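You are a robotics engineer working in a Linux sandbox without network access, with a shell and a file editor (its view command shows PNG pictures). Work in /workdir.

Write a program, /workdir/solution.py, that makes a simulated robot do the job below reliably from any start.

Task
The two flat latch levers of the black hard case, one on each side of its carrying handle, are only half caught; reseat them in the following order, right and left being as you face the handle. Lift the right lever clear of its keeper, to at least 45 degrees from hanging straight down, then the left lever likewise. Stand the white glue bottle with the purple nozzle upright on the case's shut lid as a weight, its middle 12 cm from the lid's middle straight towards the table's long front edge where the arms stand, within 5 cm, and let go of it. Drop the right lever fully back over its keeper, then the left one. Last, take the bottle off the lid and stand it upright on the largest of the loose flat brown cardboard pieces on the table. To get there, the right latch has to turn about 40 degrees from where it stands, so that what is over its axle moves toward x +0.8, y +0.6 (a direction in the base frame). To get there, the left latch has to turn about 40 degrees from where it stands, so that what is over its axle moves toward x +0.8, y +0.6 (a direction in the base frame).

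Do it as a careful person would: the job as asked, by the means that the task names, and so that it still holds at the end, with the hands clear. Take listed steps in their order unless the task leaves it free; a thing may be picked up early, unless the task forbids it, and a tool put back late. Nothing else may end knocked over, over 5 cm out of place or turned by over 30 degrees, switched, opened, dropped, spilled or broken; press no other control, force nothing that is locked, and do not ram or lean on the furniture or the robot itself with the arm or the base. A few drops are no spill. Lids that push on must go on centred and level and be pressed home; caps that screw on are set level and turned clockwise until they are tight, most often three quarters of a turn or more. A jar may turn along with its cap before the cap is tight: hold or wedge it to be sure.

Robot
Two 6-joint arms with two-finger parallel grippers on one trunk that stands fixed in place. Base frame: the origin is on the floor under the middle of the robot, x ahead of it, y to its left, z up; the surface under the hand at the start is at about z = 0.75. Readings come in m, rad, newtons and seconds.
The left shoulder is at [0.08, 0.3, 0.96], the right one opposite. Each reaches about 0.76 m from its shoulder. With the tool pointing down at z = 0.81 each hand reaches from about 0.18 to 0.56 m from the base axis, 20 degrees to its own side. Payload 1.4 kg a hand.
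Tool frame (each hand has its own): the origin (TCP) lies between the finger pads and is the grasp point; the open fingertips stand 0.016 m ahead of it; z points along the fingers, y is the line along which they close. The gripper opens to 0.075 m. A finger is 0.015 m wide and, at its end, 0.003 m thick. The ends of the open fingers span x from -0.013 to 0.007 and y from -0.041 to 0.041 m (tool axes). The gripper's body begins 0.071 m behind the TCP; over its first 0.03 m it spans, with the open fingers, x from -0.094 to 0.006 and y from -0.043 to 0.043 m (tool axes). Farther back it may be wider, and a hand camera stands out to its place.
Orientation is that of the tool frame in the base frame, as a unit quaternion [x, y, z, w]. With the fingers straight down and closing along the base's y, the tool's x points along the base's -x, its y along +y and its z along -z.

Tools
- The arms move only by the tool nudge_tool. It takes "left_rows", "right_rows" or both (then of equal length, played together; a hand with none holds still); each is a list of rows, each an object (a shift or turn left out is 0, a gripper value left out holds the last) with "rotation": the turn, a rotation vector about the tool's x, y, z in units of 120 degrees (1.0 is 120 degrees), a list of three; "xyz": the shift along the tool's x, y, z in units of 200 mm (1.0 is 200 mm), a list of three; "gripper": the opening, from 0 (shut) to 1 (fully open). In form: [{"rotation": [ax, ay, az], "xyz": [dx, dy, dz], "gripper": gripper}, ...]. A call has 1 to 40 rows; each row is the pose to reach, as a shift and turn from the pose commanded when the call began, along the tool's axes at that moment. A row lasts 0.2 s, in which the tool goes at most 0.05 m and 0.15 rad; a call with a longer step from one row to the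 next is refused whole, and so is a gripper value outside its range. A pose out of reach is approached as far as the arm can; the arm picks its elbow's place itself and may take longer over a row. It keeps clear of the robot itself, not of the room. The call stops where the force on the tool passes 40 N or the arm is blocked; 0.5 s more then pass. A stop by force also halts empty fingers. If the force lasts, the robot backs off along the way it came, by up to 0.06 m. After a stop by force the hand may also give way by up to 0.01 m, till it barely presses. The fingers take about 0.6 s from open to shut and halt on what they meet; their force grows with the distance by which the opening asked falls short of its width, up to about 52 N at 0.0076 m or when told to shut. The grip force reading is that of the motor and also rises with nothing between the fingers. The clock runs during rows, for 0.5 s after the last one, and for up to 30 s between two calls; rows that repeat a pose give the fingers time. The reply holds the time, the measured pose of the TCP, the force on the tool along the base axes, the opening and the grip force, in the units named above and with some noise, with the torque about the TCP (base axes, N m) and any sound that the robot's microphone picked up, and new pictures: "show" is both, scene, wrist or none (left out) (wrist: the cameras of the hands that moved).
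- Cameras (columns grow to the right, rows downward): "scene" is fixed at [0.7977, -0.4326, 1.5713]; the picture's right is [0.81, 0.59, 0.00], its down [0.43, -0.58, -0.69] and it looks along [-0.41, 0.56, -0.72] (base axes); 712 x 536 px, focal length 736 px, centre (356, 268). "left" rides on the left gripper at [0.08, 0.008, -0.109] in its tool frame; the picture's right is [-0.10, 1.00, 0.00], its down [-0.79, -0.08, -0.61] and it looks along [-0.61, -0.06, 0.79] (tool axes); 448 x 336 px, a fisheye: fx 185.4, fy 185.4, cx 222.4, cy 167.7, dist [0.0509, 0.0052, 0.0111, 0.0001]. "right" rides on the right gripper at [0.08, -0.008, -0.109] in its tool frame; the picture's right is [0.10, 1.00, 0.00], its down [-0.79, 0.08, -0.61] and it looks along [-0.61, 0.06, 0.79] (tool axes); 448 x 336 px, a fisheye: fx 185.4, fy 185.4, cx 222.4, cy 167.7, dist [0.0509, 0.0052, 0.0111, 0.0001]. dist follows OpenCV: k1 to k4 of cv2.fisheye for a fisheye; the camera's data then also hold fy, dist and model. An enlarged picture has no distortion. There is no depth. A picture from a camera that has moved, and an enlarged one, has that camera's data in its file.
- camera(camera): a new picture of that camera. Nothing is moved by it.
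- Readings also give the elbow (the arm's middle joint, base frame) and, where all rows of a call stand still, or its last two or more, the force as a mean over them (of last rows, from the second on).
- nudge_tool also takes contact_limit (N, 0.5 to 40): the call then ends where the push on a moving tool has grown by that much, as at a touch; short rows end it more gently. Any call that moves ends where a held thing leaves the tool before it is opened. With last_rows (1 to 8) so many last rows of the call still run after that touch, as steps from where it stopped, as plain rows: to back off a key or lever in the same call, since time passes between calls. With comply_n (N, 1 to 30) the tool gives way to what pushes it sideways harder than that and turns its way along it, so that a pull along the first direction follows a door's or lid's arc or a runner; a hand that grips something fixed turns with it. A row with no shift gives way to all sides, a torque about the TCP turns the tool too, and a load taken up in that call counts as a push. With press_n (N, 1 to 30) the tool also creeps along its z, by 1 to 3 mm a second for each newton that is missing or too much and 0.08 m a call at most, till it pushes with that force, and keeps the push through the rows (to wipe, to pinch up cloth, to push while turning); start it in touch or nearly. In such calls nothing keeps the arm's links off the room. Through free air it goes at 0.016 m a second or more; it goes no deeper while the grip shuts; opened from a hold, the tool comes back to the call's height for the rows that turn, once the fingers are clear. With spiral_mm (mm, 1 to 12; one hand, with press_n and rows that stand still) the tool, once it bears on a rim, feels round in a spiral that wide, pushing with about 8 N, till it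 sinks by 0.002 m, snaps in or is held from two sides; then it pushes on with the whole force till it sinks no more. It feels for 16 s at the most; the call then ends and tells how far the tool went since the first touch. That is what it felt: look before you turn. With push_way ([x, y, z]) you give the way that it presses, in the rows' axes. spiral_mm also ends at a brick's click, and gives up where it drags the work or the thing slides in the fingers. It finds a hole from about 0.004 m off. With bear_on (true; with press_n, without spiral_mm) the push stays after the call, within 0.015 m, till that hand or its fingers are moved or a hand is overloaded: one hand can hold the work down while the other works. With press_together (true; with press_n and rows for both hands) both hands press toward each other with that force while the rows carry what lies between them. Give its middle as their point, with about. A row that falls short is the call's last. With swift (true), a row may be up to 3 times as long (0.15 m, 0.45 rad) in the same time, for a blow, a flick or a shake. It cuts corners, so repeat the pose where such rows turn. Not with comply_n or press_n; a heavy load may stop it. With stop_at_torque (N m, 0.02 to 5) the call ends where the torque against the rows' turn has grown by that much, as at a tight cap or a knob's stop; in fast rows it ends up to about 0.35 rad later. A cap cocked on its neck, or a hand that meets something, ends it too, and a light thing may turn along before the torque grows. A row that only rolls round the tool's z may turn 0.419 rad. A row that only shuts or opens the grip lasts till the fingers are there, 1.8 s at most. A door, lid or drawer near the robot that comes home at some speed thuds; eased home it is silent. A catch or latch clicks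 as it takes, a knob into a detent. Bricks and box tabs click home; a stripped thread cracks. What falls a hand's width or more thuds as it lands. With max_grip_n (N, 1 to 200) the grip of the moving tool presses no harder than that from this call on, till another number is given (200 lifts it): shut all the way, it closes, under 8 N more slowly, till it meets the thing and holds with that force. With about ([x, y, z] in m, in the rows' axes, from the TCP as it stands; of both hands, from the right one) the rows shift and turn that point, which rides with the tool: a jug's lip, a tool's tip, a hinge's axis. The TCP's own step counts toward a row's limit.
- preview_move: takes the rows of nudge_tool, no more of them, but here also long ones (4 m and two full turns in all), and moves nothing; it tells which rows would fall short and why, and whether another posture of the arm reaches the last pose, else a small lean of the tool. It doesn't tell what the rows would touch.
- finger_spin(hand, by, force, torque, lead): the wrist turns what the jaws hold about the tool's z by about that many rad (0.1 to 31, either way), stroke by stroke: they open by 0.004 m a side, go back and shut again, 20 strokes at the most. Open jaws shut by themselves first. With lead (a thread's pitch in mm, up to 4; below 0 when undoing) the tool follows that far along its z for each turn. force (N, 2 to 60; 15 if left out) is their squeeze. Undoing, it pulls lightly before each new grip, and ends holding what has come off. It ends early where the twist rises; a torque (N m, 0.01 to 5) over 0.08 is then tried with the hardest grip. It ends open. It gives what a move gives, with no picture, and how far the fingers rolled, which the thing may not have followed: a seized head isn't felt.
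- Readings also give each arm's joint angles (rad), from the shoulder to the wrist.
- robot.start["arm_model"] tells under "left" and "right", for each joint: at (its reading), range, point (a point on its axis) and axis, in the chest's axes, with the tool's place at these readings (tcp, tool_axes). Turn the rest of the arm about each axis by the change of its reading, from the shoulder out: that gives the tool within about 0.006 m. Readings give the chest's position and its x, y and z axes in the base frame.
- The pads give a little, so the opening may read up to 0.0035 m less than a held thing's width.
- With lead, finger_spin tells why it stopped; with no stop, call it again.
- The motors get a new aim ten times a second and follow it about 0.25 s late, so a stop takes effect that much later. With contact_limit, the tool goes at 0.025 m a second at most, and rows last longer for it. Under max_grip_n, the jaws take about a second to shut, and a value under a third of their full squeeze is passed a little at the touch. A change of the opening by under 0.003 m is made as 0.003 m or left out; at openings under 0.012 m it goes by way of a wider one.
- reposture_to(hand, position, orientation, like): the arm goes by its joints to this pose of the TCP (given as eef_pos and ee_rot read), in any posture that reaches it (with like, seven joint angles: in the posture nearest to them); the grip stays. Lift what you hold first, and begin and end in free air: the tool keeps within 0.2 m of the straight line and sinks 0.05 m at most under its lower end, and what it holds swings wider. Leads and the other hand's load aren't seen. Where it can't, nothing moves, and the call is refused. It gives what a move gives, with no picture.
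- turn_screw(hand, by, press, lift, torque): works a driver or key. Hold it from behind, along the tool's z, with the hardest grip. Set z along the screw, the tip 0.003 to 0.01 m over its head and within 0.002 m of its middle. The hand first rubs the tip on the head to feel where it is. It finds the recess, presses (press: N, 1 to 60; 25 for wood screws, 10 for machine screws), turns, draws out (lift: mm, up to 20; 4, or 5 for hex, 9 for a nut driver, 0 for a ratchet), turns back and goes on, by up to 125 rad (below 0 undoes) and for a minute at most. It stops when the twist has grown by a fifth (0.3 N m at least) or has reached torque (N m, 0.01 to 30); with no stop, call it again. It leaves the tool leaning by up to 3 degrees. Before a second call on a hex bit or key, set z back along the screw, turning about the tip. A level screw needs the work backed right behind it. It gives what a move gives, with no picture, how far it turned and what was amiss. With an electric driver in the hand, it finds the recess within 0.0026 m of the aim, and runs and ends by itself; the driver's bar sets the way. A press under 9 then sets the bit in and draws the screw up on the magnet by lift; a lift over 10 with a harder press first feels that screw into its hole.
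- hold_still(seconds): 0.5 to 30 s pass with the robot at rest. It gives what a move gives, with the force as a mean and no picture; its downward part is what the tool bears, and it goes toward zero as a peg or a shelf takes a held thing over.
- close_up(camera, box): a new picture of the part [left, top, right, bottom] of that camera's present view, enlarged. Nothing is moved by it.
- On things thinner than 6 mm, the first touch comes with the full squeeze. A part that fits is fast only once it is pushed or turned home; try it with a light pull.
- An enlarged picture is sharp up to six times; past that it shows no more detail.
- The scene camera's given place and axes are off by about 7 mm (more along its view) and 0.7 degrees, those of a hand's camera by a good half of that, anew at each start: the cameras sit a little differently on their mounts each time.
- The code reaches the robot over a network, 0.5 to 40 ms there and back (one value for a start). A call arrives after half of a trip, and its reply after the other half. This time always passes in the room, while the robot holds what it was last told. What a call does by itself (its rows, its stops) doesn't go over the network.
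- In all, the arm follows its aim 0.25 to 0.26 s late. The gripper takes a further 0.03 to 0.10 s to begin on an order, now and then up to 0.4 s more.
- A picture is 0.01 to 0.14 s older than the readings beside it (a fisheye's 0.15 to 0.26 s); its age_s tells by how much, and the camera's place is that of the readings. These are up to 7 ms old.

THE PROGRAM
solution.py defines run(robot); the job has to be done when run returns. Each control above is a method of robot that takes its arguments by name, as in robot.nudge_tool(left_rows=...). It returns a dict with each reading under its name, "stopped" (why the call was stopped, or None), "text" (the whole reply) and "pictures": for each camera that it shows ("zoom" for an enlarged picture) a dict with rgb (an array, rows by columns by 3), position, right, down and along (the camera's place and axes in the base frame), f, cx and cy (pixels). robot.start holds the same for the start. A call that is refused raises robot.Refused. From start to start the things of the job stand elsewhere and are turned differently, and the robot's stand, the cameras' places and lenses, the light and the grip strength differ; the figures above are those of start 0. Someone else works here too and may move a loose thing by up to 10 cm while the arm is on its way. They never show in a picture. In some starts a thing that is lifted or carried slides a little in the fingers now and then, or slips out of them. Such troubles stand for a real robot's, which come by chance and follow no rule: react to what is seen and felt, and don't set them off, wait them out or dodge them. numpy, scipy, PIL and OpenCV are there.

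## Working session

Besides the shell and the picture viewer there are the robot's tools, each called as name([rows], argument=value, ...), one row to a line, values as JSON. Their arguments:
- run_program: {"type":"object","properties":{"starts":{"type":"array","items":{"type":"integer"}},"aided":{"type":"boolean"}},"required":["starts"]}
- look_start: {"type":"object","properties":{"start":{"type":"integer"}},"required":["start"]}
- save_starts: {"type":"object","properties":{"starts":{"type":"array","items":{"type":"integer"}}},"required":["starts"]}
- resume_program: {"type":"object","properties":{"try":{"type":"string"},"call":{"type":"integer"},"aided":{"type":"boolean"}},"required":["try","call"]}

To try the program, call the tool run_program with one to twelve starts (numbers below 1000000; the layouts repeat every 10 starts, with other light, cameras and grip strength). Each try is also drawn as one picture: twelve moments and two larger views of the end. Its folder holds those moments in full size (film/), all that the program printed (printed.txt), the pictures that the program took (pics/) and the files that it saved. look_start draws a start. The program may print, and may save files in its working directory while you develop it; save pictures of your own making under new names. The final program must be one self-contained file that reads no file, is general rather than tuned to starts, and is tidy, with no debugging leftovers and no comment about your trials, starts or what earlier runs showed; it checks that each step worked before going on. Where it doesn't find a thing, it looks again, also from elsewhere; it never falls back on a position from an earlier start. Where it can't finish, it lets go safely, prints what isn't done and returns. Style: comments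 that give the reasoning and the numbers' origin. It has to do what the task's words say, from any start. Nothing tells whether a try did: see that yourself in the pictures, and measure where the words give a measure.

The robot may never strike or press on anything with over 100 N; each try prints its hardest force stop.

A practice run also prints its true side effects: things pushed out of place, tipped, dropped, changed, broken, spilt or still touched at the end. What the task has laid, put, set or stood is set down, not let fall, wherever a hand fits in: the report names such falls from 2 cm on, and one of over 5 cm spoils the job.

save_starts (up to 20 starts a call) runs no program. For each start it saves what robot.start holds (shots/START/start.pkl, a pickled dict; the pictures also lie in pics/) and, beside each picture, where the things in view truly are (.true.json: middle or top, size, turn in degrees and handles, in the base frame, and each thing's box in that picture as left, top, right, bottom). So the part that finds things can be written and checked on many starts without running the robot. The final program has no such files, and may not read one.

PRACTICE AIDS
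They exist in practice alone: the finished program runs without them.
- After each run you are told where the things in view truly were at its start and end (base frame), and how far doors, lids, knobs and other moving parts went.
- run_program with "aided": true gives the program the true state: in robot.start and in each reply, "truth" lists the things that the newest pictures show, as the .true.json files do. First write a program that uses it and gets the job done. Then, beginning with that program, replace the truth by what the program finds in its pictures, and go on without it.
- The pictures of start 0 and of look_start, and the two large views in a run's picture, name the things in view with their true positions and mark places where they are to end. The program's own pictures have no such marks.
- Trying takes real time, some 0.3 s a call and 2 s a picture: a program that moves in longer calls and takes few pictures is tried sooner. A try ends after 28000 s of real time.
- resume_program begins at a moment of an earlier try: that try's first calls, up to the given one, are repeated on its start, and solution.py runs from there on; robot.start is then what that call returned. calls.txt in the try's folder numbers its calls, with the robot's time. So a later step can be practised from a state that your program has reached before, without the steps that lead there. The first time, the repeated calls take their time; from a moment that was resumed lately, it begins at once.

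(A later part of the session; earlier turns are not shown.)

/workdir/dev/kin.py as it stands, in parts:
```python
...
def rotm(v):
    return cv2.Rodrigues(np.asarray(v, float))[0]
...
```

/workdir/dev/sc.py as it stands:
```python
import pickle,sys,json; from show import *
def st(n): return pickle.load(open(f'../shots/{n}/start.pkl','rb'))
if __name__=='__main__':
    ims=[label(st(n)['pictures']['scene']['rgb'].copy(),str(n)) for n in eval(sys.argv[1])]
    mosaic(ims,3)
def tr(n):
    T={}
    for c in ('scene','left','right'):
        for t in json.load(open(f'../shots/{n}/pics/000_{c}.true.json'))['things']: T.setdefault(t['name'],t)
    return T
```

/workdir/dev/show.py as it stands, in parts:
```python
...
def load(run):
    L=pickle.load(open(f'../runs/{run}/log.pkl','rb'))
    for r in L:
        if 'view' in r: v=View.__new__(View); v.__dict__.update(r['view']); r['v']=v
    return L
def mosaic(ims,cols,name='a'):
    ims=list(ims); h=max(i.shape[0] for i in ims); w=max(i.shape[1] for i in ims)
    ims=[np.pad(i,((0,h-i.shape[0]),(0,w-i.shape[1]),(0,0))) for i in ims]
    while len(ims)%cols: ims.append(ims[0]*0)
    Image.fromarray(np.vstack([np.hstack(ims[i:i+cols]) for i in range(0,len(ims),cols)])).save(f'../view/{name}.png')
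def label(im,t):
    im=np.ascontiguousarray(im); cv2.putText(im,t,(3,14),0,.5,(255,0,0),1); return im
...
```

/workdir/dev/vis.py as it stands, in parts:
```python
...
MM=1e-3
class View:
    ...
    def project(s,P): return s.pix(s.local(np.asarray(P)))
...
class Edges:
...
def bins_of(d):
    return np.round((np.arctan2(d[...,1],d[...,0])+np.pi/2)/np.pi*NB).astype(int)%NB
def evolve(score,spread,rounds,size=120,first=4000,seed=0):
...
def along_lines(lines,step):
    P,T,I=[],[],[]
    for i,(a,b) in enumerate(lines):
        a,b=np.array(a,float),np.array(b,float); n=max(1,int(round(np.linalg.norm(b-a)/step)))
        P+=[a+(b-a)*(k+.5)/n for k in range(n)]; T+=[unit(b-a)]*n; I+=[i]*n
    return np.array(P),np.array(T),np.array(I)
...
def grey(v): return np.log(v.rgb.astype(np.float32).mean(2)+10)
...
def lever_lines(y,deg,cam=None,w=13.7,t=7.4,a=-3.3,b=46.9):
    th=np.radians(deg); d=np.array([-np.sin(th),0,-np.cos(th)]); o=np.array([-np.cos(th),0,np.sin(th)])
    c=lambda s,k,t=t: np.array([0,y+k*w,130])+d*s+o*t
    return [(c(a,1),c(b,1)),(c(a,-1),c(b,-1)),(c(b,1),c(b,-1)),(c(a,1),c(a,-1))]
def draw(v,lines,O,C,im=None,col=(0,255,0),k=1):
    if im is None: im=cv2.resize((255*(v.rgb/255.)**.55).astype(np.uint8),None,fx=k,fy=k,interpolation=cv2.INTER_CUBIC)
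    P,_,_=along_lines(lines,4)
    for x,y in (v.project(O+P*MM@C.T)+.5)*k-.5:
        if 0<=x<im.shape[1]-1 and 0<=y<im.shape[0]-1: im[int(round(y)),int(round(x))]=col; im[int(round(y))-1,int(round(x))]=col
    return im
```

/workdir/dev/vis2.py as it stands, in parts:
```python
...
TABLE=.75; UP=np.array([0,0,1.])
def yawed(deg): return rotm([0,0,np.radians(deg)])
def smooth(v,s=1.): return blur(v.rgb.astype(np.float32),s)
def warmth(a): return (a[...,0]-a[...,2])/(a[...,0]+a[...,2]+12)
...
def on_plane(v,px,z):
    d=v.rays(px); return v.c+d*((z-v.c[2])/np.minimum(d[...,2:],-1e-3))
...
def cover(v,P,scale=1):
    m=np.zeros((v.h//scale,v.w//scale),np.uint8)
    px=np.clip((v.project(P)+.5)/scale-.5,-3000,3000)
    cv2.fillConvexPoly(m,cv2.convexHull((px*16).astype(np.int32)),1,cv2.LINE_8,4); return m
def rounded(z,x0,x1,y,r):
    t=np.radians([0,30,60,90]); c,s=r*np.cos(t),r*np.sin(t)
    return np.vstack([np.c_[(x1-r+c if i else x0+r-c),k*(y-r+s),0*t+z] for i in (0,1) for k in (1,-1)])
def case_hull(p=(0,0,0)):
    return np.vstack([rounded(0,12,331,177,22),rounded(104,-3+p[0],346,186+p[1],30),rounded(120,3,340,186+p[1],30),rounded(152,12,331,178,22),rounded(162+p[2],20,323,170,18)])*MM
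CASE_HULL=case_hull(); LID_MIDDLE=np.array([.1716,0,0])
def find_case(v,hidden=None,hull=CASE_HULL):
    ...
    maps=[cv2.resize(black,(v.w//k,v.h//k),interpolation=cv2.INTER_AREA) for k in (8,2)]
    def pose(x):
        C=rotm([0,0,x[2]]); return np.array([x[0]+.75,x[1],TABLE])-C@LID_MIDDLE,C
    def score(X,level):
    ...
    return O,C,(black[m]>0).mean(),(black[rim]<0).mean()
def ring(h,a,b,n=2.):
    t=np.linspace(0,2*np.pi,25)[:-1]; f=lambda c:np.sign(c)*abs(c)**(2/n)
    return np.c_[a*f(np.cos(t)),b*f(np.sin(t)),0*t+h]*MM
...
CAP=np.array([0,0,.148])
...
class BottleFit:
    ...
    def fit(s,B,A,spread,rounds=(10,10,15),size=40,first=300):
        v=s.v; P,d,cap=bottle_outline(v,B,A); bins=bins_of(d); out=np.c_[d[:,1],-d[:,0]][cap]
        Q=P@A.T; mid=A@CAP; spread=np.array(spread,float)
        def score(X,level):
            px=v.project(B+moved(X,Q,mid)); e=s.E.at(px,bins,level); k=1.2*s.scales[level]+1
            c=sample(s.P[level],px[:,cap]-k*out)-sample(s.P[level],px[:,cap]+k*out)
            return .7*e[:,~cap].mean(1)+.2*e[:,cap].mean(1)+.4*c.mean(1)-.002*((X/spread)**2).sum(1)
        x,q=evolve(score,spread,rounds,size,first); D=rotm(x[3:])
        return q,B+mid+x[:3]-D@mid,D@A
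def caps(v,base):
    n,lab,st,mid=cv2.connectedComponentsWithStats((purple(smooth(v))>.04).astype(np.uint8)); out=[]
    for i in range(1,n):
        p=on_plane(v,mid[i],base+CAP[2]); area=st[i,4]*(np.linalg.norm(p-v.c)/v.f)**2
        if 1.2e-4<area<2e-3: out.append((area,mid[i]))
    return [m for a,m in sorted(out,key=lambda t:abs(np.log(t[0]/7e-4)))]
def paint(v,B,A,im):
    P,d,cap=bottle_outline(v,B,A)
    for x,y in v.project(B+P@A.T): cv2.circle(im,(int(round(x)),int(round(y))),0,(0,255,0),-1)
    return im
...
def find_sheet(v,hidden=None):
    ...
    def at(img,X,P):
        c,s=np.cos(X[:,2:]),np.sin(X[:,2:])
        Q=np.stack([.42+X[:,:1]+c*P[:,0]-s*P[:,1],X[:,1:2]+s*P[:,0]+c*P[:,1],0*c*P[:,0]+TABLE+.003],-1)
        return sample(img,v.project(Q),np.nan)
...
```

```bash
cd /workdir/dev; python3 - <<'E'
s=open('vis2.py').read()
old=s[s.index("    def pose(x):\n        C=rotm"):s.index("def ring(")]
new='''    def fit(x0,spread,rounds,first):
        def pose(x):
            C=rotm([0,0,x[2]]); return np.array([x[0],x[1],TABLE])-C@LID_MIDDLE,C
        def score(X,level):
            return np.array([cv2.sumElems(cv2.multiply(maps[level],cover(v,O+hull@C.T,(8,2)[level]),dtype=cv2.CV_32F))[0] for O,C in map(pose,X+x0)])
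        x=x0+evolve(score,spread,rounds,size=40,first=first)[0]; return x,pose(x)
    x,_=fit(np.array([.75,0,0]),(.15,.25,.6),(30,),1000)
    away=np.arctan2(x[1],x[0])+.2; x[2]=away+(x[2]-away+np.pi/4)%(np.pi/2)-np.pi/4
    x,(O,C)=fit(x,(.015,.015,.04),(5,20),100)
    m=cover(v,O+hull@C.T)>0; rim=(cv2.dilate(m.astype(np.uint8),np.ones((25,25),np.uint8))>0)&~m
    return O,C,(black[m]>0).mean(),(black[rim]<0).mean()
'''
open('vis2.py','w').write(s.replace(old,new))
E
cat > t7.py <<'E'
from sc import *; from vis2 import *; import time
from scipy.optimize import least_squares
np.set_printoptions(precision=1,suppress=True,linewidth=200)
# camera corrected by true sheet and cap, then the hull's own error
V=[]
for n in range(60):
    if n in (46,25,6,30): continue
    T=tr(n); v=View(st(n)['pictures']['scene']); p,yaw,q=find_sheet(v); m=caps(v,TABLE)[0]; ps=v.project(p); c0,R0=v.c.copy(),v.R.copy()
    def res(x):
        v.c=c0+x[:3]*.007; v.R=rotm(x[3:]*.012)@R0
        return np.r_[v.project(np.r_[T['cardboard sheet']['centre'][:2],.753])-ps,(v.project(np.r_[T['glue bottle']['centre'][:2],.898])-m)*.7,x]
    res(least_squares(res,np.zeros(6)).x)
    V.append((n,v,(np.array(T['left latch']['pivot'])+T['right latch']['pivot'])/2-[0,0,.13]))
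pickle.dump(V,open('V.pkl','wb'))
E
python3 t7.py; cat > t8.py <<'E'
from sc import *; from vis2 import *
np.set_printoptions(precision=1,suppress=True,linewidth=200)
V=pickle.load(open('V.pkl','rb')); C=yawed(35)
def hull(p):
    return np.vstack([rounded(0,p[0],343-p[0],p[1],22),rounded(108,p[2],346,p[3],p[4]),rounded(150,p[5],343-p[5],p[6],22),rounded(p[7],p[5]+8,335-p[5],p[6]-8,18)])*MM
M=[]
for n,v,O in V:
    a=smooth(v); w=warmth(a); top=a.max(2); level=np.median(top[w>.5])
    M.append(np.minimum(np.clip((.42-w)/.12,-1,1),np.clip((.6-top/level)/.12,-1,1)))
def f(p):
    H=hull(p); return sum(cv2.sumElems(cv2.multiply(m,cover(v,O+H@C.T),dtype=cv2.CV_32F))[0] for m,(n,v,O) in zip(M,V))
p=np.array([12,177,-3,186,30,12,178,162.]); c=f(p)
for s in (2,1,1):
    for i in range(8):
        for d in (s,-s):
            while True:
                y=p.copy(); y[i]+=d; cy=f(y)
                if cy>c+50: p,c=y,cy
                else: break
print(p)
for H in (CASE_HULL,hull(p)):
    E=[]
    for n,v,O0 in V:
        O,C2,a,b=find_case(v,hull=H); E.append([*(C.T@(O-O0))[:2]*1e3,np.degrees(np.arctan2(C2[1,0],C2[0,0]))-35])
    E=np.array(E); print(E.mean(0),E.std(0),E.min(0),E.max(0))
E
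python3 t8.py
```

```text
[  6. 167.  -5. 182.  30.   7. 177. 164.]
[ 0.3  1.  -0.1] [5.8 4.  0.9] [-11.2  -4.9  -2.4] [13.8 12.1  2.4]
[ 2.1 -1.3  0. ] [4.2 3.6 0.9] [-7.7 -9.3 -2.4] [12.2  8.3  2.7]
```

```bash
cd /workdir/dev; python3 - <<'E'
s=open('vis2.py').read()
old=s[s.index("def case_hull"):s.index("; LID_MIDDLE")]
s=s.replace(old,"CASE_HULL=np.vstack([rounded(0,6,337,167,22),rounded(108,-5,346,182,30),rounded(150,7,336,177,22),rounded(164,15,328,169,18)])*MM")
s+='''
def shrunk(v,k):
    u=View.__new__(View); u.__dict__.update(v.__dict__); u.rgb=cv2.resize(v.rgb,None,fx=k,fy=k,interpolation=cv2.INTER_AREA if k<1 else cv2.INTER_CUBIC)
    u.h,u.w=u.rgb.shape[:2]; u.f=v.f*k; u.mid=(v.mid+.5)*k-.5; return u
def standing(F,cap):
    fits=[F.fit(cap-CAP,yawed(y),(.003,.003,.003,.006,.006,.05),(4,4,6),20,60) for y in range(0,180,15)]
    return max(fits,key=lambda f:f[0]),[f[0] for f in fits]
'''
open('vis2.py','w').write(s)
E
cat > t9.py <<'E'
from sc import *; from vis2 import *; import time,glob
np.set_printoptions(precision=2,suppress=True,linewidth=200)
def crop(v,c,h):
    x0,y0=int(max(0,c[0]-h)),int(max(0,c[1]-h)); u=shrunk(v,1); u.rgb=v.rgb[y0:int(c[1]+h),x0:int(c[0]+h)]; u.mid=v.mid-[x0,y0]; return shrunk(u,134/h)
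E=[]
for f in sorted(glob.glob('../runs/01[23]*/log.pkl')):
    d=pickle.load(open(f,'rb')); v=View(d['scene']); t=[x for x in d['t'] if x['name']=='glue bottle'][0]; t0=time.time()
    cap=on_plane(v,caps(v,TABLE)[0],TABLE+.148); F=BottleFit(shrunk(View(d['zoom']),.5)); (q,B,A),qs=standing(F,cap)
    print(round(q,2),(np.degrees(np.arctan2(A[1,0],A[0,0]))-t['yaw']+90)%180-90,(B-cap+CAP)*1e3,np.array(qs),round(time.time()-t0,1))
for n in range(60):
    v=View(st(n)['pictures']['scene']); t=tr(n)['glue bottle']; cap=on_plane(v,caps(v,TABLE)[0],TABLE+.148)
    u=crop(v,v.project(cap-[0,0,.06]),v.f*.11/np.linalg.norm(cap-v.c)); (q,B,A),qs=standing(BottleFit(u),cap)
    E.append((n,q,(np.degrees(np.arctan2(A[1,0],A[0,0]))-t['yaw']+90)%180-90))
E=np.array(E); print(E[:,1].round(2),E[:,2].round())
E
python3 t9.py
cat > t10.py <<'E'
from sc import *; from vis2 import *; import time
np.set_printoptions(precision=1,suppress=True,linewidth=200)
L=load('007_start2'); ims=[]; rng=np.random.default_rng(0)
for i,b,y in ((15,(.478,-.051,.75),-91),(16,(.478,-.051,.75),-91),(24,(.65,.14,.913),-10),(42,(.65,.14,.913),-10),(43,(.65,.14,.913),-10),(51,(.36,.166,.753),-24)):
    v=L[i]['v']; F=BottleFit(v,v.hidden)
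    for k in range(4):
        t0=time.time(); q,B,A=F.fit(np.array(b)+rng.normal(size=3)*[.012,.012,.004],yawed(y+rng.normal()*8),(.015,.015,.008,.05,.05,.1),(15,15,20),80,2000)
        print(i,round(q,2),(B+A@[0,0,.075]-b-[0,0,.075])*1e3,np.degrees(A[:2,2]),round(time.time()-t0,1))
    ims.append(paint(v,B,A,(255*(v.rgb/255.)**.55).astype(np.uint8))[::-1,::-1])
mosaic(ims,3)
E
python3 t10.py
```

```text
1.08 0.3028181802782228 [1.52 1.06 0.99] [0.82 0.76 0.82 0.94 1.   1.06 1.08 0.98 0.78 0.8  0.8  0.8 ] 0.3
1.0 1.6672142849483862 [-3.26  0.29 -1.79] [0.93 1.   0.91 0.65 0.63 0.59 0.58 0.58 0.57 0.57 0.64 0.83] 0.3
1.11 1.5883628872373947 [ 2.08  2.39 -0.01] [0.86 0.7  0.62 0.62 0.63 0.68 0.86 0.99 1.08 1.11 1.03 0.98] 0.3
1.08 2.6505583449391565 [ 1.71 -2.59 -0.26] [1.06 1.08 1.05 0.98 0.94 0.88 0.78 0.75 0.75 0.78 0.91 0.96] 0.3
0.98 0.4814478530809083 [-0.63  3.18 -1.26] [0.67 0.59 0.6  0.62 0.66 0.89 0.98 0.8  0.68 0.67 0.79 0.72] 0.3
[0.98 1.04 1.04 1.09 0.98 1.09 1.   1.06 1.01 1.06 1.05 1.02 1.08 0.91 1.03 0.89 1.07 1.06 0.98 1.11 1.02 1.07 1.   1.01 0.87 0.96 1.07 0.95 1.03 1.02 0.84 0.98 1.03 1.05 1.06 0.92 1.03 0.93 0.97
 1.07 0.95 0.96 1.04 0.88 1.05 1.07 1.04 1.06 1.08 0.91 1.07 1.06 1.03 0.97 1.06 0.99 1.04 1.04 1.1  1.03] [ -2.   2.  -1.   0.  -0.   3.  -1.  -4.   2.  -6.  -3.   4.  -3.   1.   0.   2.  -3.  -7.   1.   4.   1.   2.  -1. -10.   1.   4.  -0.  -5.   1.  -7.  -5.   3.   0.   2.  -1.   2.  -2.  -4. -11.
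  -7.  -2.  -8. -11.   3.  -2.   2. -14.  -6.   2.  -7.  -4.   4.  -2.  -1.  -1.   2.  -0.  -5.   1.  -7.]
15 0.9 [ 1.8 -0.9  0.5] [-5.2 -1.2] 0.1
15 0.9 [ 2.3 -0.2  0.6] [-5.3 -1.4] 0.1
15 0.9 [ 1.9 -0.5  0.9] [-5.3 -2.4] 0.1
15 0.9 [ 1.6 -0.9  0.8] [-5.  -1.3] 0.1
16 0.87 [  0.6 -15.8   4.3] [-3.9  1.4] 0.0
16 0.87 [3.4 0.3 2.8] [-5.6 -2.9] 0.1
16 0.89 [ -0.  -16.2   4.7] [-3.6  0.2] 0.0
16 0.87 [ 3.3 -0.2  2.8] [-5.5 -2.4] 0.0
24 0.81 [11.1 -4.5  5.7] [-2.5 -0.5] 0.0
24 0.83 [-4.2 -0.4  2.1] [-2.3 -0.6] 0.0
24 0.83 [-3.4 -1.2  2.4] [-2.1 -0.4] 0.0
24 0.82 [-4.4 -0.1  2.8] [-1.2 -1.3] 0.0
42 0.82 [ 2.2 -2.4  6. ] [ 1.6 -1.3] 0.1
42 0.85 [ 2.5 -1.5  5.1] [-1.  -1.3] 0.1
42 0.84 [ 3.1 -2.3  5.4] [-0.5 -0.9] 0.1
42 0.86 [ 2.5 -2.   4.8] [-1.6 -0.8] 0.1
43 0.74 [14.6 -3.5  7.9] [-1.6 -1.1] 0.0
43 0.73 [12.6 -2.8  7.6] [-1.6 -1.2] 0.0
43 0.84 [ 0.9 -0.4  5.3] [-1. -1.] 0.1
43 0.8 [0.2 0.  4.9] [-1.7 -1. ] 0.1
51 0.89 [-6.3  4.6  5.1] [-2.1 -1.3] 0.0
51 0.89 [-4.8  5.2  4.9] [-1.7 -2.5] 0.1
51 0.89 [-5.5  5.6  5. ] [-2.9 -1.8] 0.1
51 0.9 [-5.2  5.4  5.1] [-2.6 -2. ] 0.1
```

View /workdir/view/a.png

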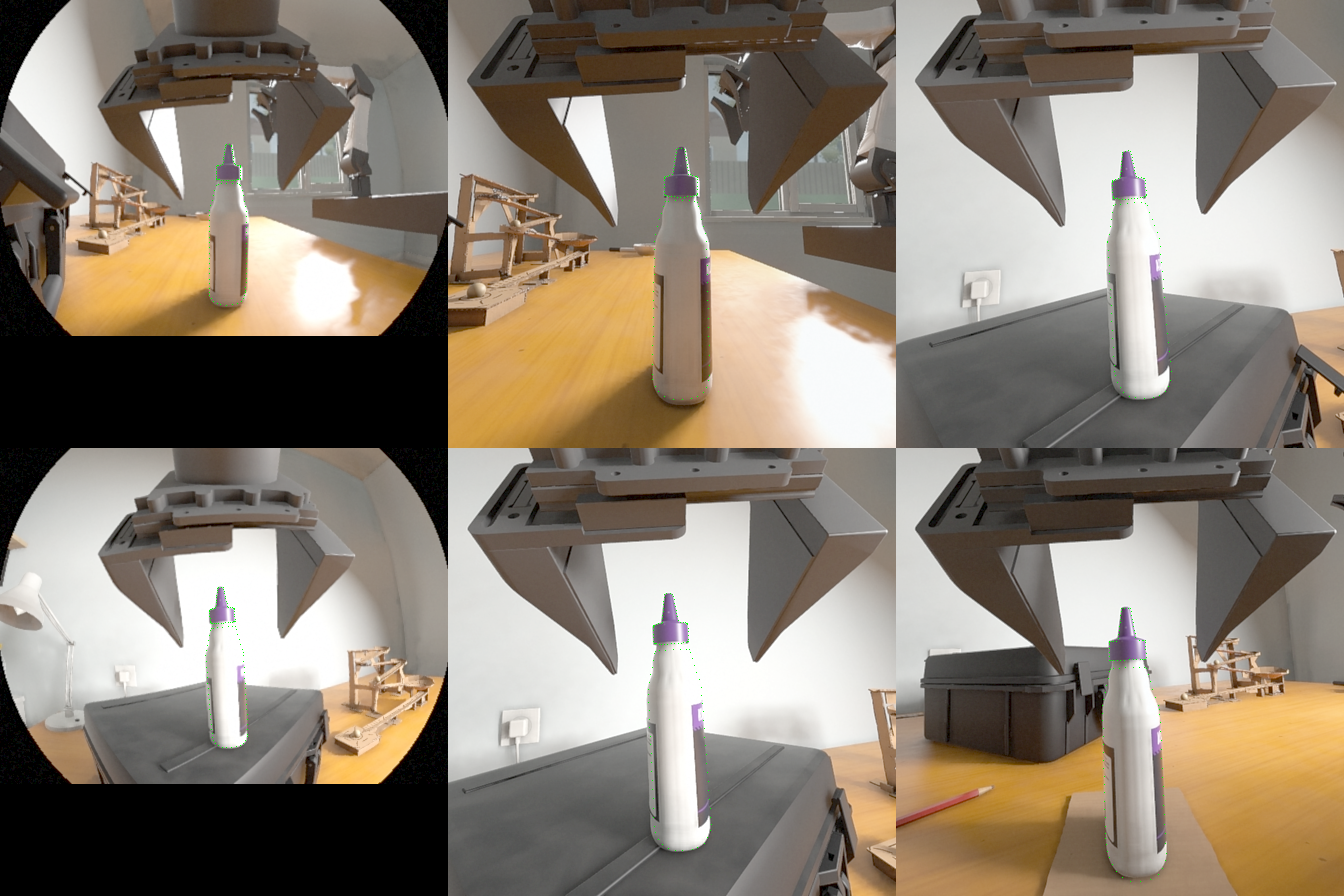

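```bash
cd /workdir/dev; python3 - <<'E'
s=open('vis2.py').read()
s=s.replace("Q=P@A.T; mid=A@CAP;","W=np.where(P[:,2]<.007,3.,1.)*~cap; W/=W.sum(); Q=P@A.T; mid=A@CAP;").replace(".7*e[:,~cap].mean(1)",".7*e@W")
open('vis2.py','w').write(s)
E
python3 t10.py | awk '{print}' | cut -c1-60 | paste - - ; cat > t11.py <<'E'
from sc import *; from vis2 import *; import time
np.set_printoptions(precision=2,suppress=True,linewidth=200)
ims=[]
for run in ('006_start2','006_start3','007_start2','008_start2'):
    for i,r in enumerate(load(run)):
        if 'fit' not in r: continue
        v=r['v']; O,C=r['fit']; E=Edges(grey(v),v.hidden); y=116.3*(1 if (C.T@(v.c-O))[1]>0 else -1); S=[]
        degs=np.arange(0,71,2.)
        for d in degs:
            P,T,I=along_lines(lever_lines(y,d)[:3],2); P=P*MM; px=v.project(O+P@C.T); b=bins_of(v.project(O+(P+T*MM)@C.T)-px)
            e=E.at(px[None],b,2)[0]; S.append(np.mean([e[I==k].mean() for k in range(3)]))
        S=np.array(S); k=S.argmax(); print(run,i,r['side'][0],(C.T@(v.c-O)*1e3).round(),degs[k],S[k].round(2),'other',S[abs(degs-degs[k])>10].max().round(2))
        if run!='008_start2' and len(ims)<16:
            im=draw(v,lever_lines(y,degs[k]),O,C); c=v.project(O+C@[-.01,y*MM,.11]).astype(int); ims.append(label(cv2.resize(im[c[1]-70:c[1]+70,c[0]-70:c[0]+70][::-1,::-1],None,fx=2,fy=2),run[-1]+' %d'%i))
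mosaic(ims,6)
E
python3 t11.py; grep TRUTH ../runs/006_start3/printed.txt | tail -12 | cut -c1-60 | paste - - -
```

```text
15 0.9 [2.1 0.4 0.4] [-5.3 -1.6] 0.1	15 0.9 [2.5 1.  0.4] [-5.6 -1.8] 0.1
15 0.9 [2.1 1.1 0.5] [-5.4 -2.1] 0.1	15 0.89 [1.4 1.5 0.5] [-4.9 -2.1] 0.1
16 0.85 [4.2 5.8 1.1] [-5.6 -2. ] 0.1	16 0.84 [3.5 6.5 1. ] [-5.1 -0.9] 0.1
16 0.86 [3.5 0.4 2.4] [-5.4 -1.1] 0.1	16 0.86 [3.3 2.7 2. ] [-5.3 -2. ] 0.1
24 0.9 [-4.7  1.   3.2] [ 1.3 -2.6] 0.1	24 0.85 [-4.5 -0.4  2.5] [-1.2 -0.9] 0.1
24 0.88 [-4.4  1.3  2.9] [ 0.7 -2.6] 0.1	24 0.84 [-4.5 -0.   2.7] [-1.1 -1.4] 0.1
42 0.89 [ 1.4 -2.1  5.2] [ 0.3 -1.1] 0.1	42 0.89 [ 2.2 -1.2  5. ] [-1.1 -1.5] 0.1
42 0.89 [ 2.2 -1.7  5.2] [-0.6 -1.2] 0.1	42 0.9 [ 2.  -1.9  4.8] [-1.2 -0.9] 0.1
43 0.88 [-0.2  1.6  5.5] [ 0.6 -2.7] 0.1	43 0.84 [ 0.2 -0.1  5.4] [-0.3 -1.3] 0.1
43 0.89 [-0.1  0.   5.7] [ 1.1 -1.7] 0.1	43 0.87 [-0.1  1.7  5.3] [-0.6 -2.5] 0.1
51 0.89 [-6.4  4.6  5.1] [-2.7 -1. ] 0.1	51 0.9 [-5.   5.3  5. ] [-2.4 -2.1] 0.1
51 0.9 [-4.9  5.3  5.1] [-2.3 -2.2] 0.1	51 0.9 [-4.1  4.9  5. ] [-1.3 -2.7] 0.1Traceback (most recent call last):
  File "/workdir/dev/t11.py", line 5, in <module>
    for i,r in enumerate(load(run)):
                         ~~~~^^^^^
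  File "/workdir/dev/show.py", line 4, in load
    L=pickle.load(open(f'../runs/{run}/log.pkl','rb'))
                  ~~~~^^^^^^^^^^^^^^^^^^^^^^^^^^^^^^^
FileNotFoundError: [Errno 2] No such file or directory: '../runs/006_start2/log.pkl'
```

View /workdir/view/a.png

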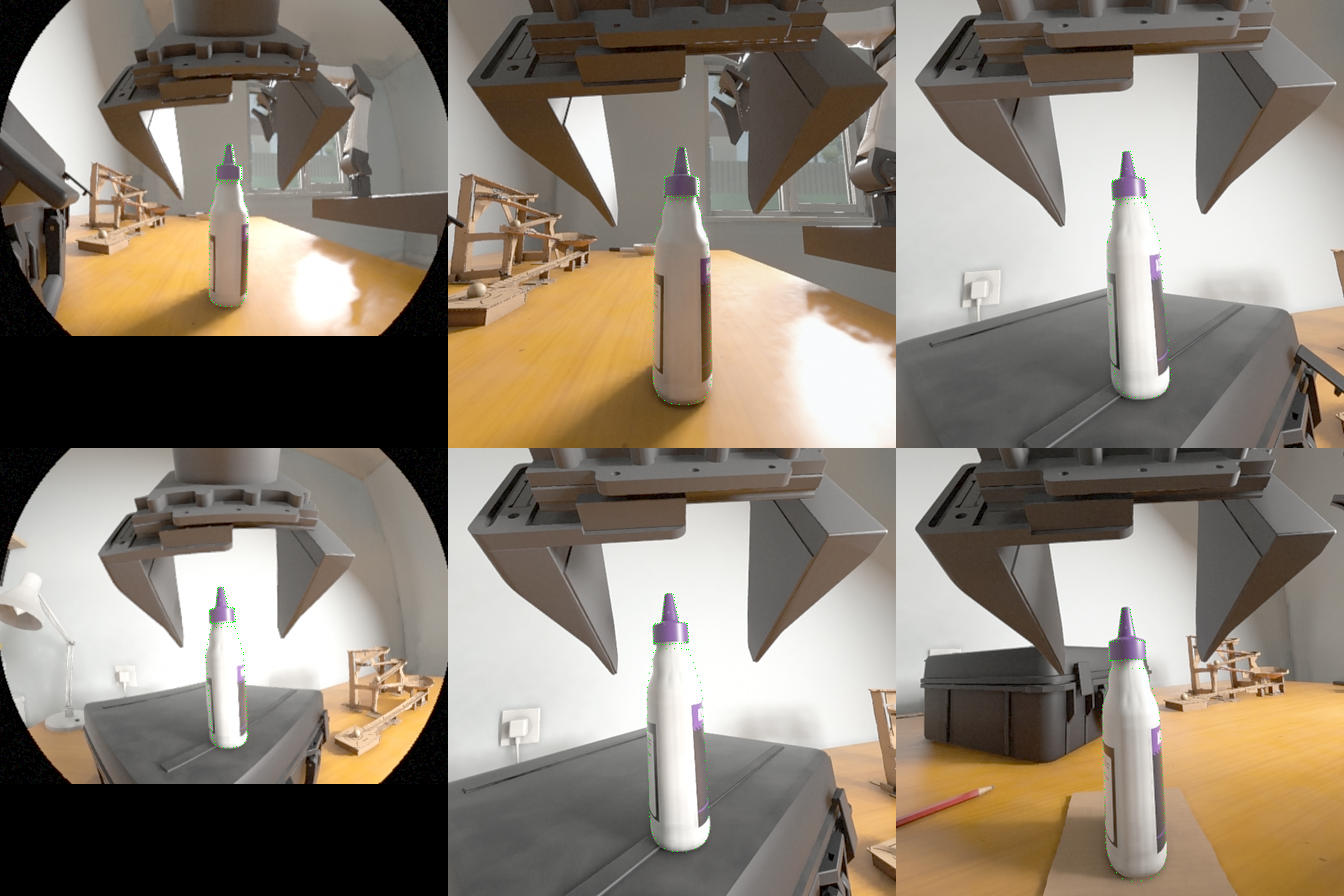

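```bash
cd /workdir/dev; ls ../runs/*/log.pkl | head -8 | paste -s; sed -i "s/('006_start2','006_start3','007_start2','008_start2')/('005_start2','007_start2','008_start2')/" t11.py; python3 t11.py
```

```text
../runs/003_start0/log.pkl	../runs/004_start2/log.pkl	../runs/005_start2/log.pkl	../runs/007_start2/log.pkl	../runs/008_start2/log.pkl	../runs/012_start2/log.pkl	../runs/013_start15/log.pkl	../runs/013_start21/log.pkl
005_start2 2 r [-207. -118.  104.] 24.0 0.62 other 0.58
005_start2 3 r [-173. -122.   84.] 22.0 0.7 other 0.6
005_start2 4 r [-154. -123.   82.] 24.0 0.69 other 0.61
005_start2 10 r [-213. -119.  116.] 34.0 0.52 other 0.43
005_start2 18 r [-204. -118.   91.] 14.0 0.7 other 0.65
005_start2 19 l [-199.  134.  101.] 20.0 0.74 other 0.64
005_start2 20 l [-175.  128.   91.] 22.0 0.69 other 0.54
005_start2 21 l [-155.  127.   90.] 22.0 0.75 other 0.54
005_start2 27 l [-220.  119.  117.] 70.0 0.12 other 0.08
005_start2 35 l [-213.  111.  101.] 22.0 0.72 other 0.56
007_start2 2 r [-208. -117.  103.] 24.0 0.67 other 0.63
007_start2 3 r [-178. -125.   81.] 22.0 0.71 other 0.61
007_start2 7 r [-223. -117.  109.] 58.0 0.64 other 0.57
007_start2 8 l [-201.  134.   98.] 20.0 0.73 other 0.62
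007_start2 9 l [-178.  129.   90.] 22.0 0.77 other 0.64
007_start2 13 l [-222.  132.  118.] 56.0 0.71 other 0.52
007_start2 25 r [-230. -122.  118.] 56.0 0.54 other 0.52
007_start2 32 r [-205. -122.   86.] 12.0 0.73 other 0.66
007_start2 33 l [-232.  126.  123.] 56.0 0.74 other 0.55
007_start2 40 l [-204.  133.   97.] 12.0 0.75 other 0.69
008_start2 0 r [-237. -119.  122.] 54.0 0.5 other 0.48
008_start2 11 r [-205. -119.  108.] 10.0 0.62 other 0.46
008_start2 12 l [-229.  134.  121.] 56.0 0.7 other 0.56
008_start2 15 l [-203.  129.  119.] 12.0 0.69 other 0.69
```

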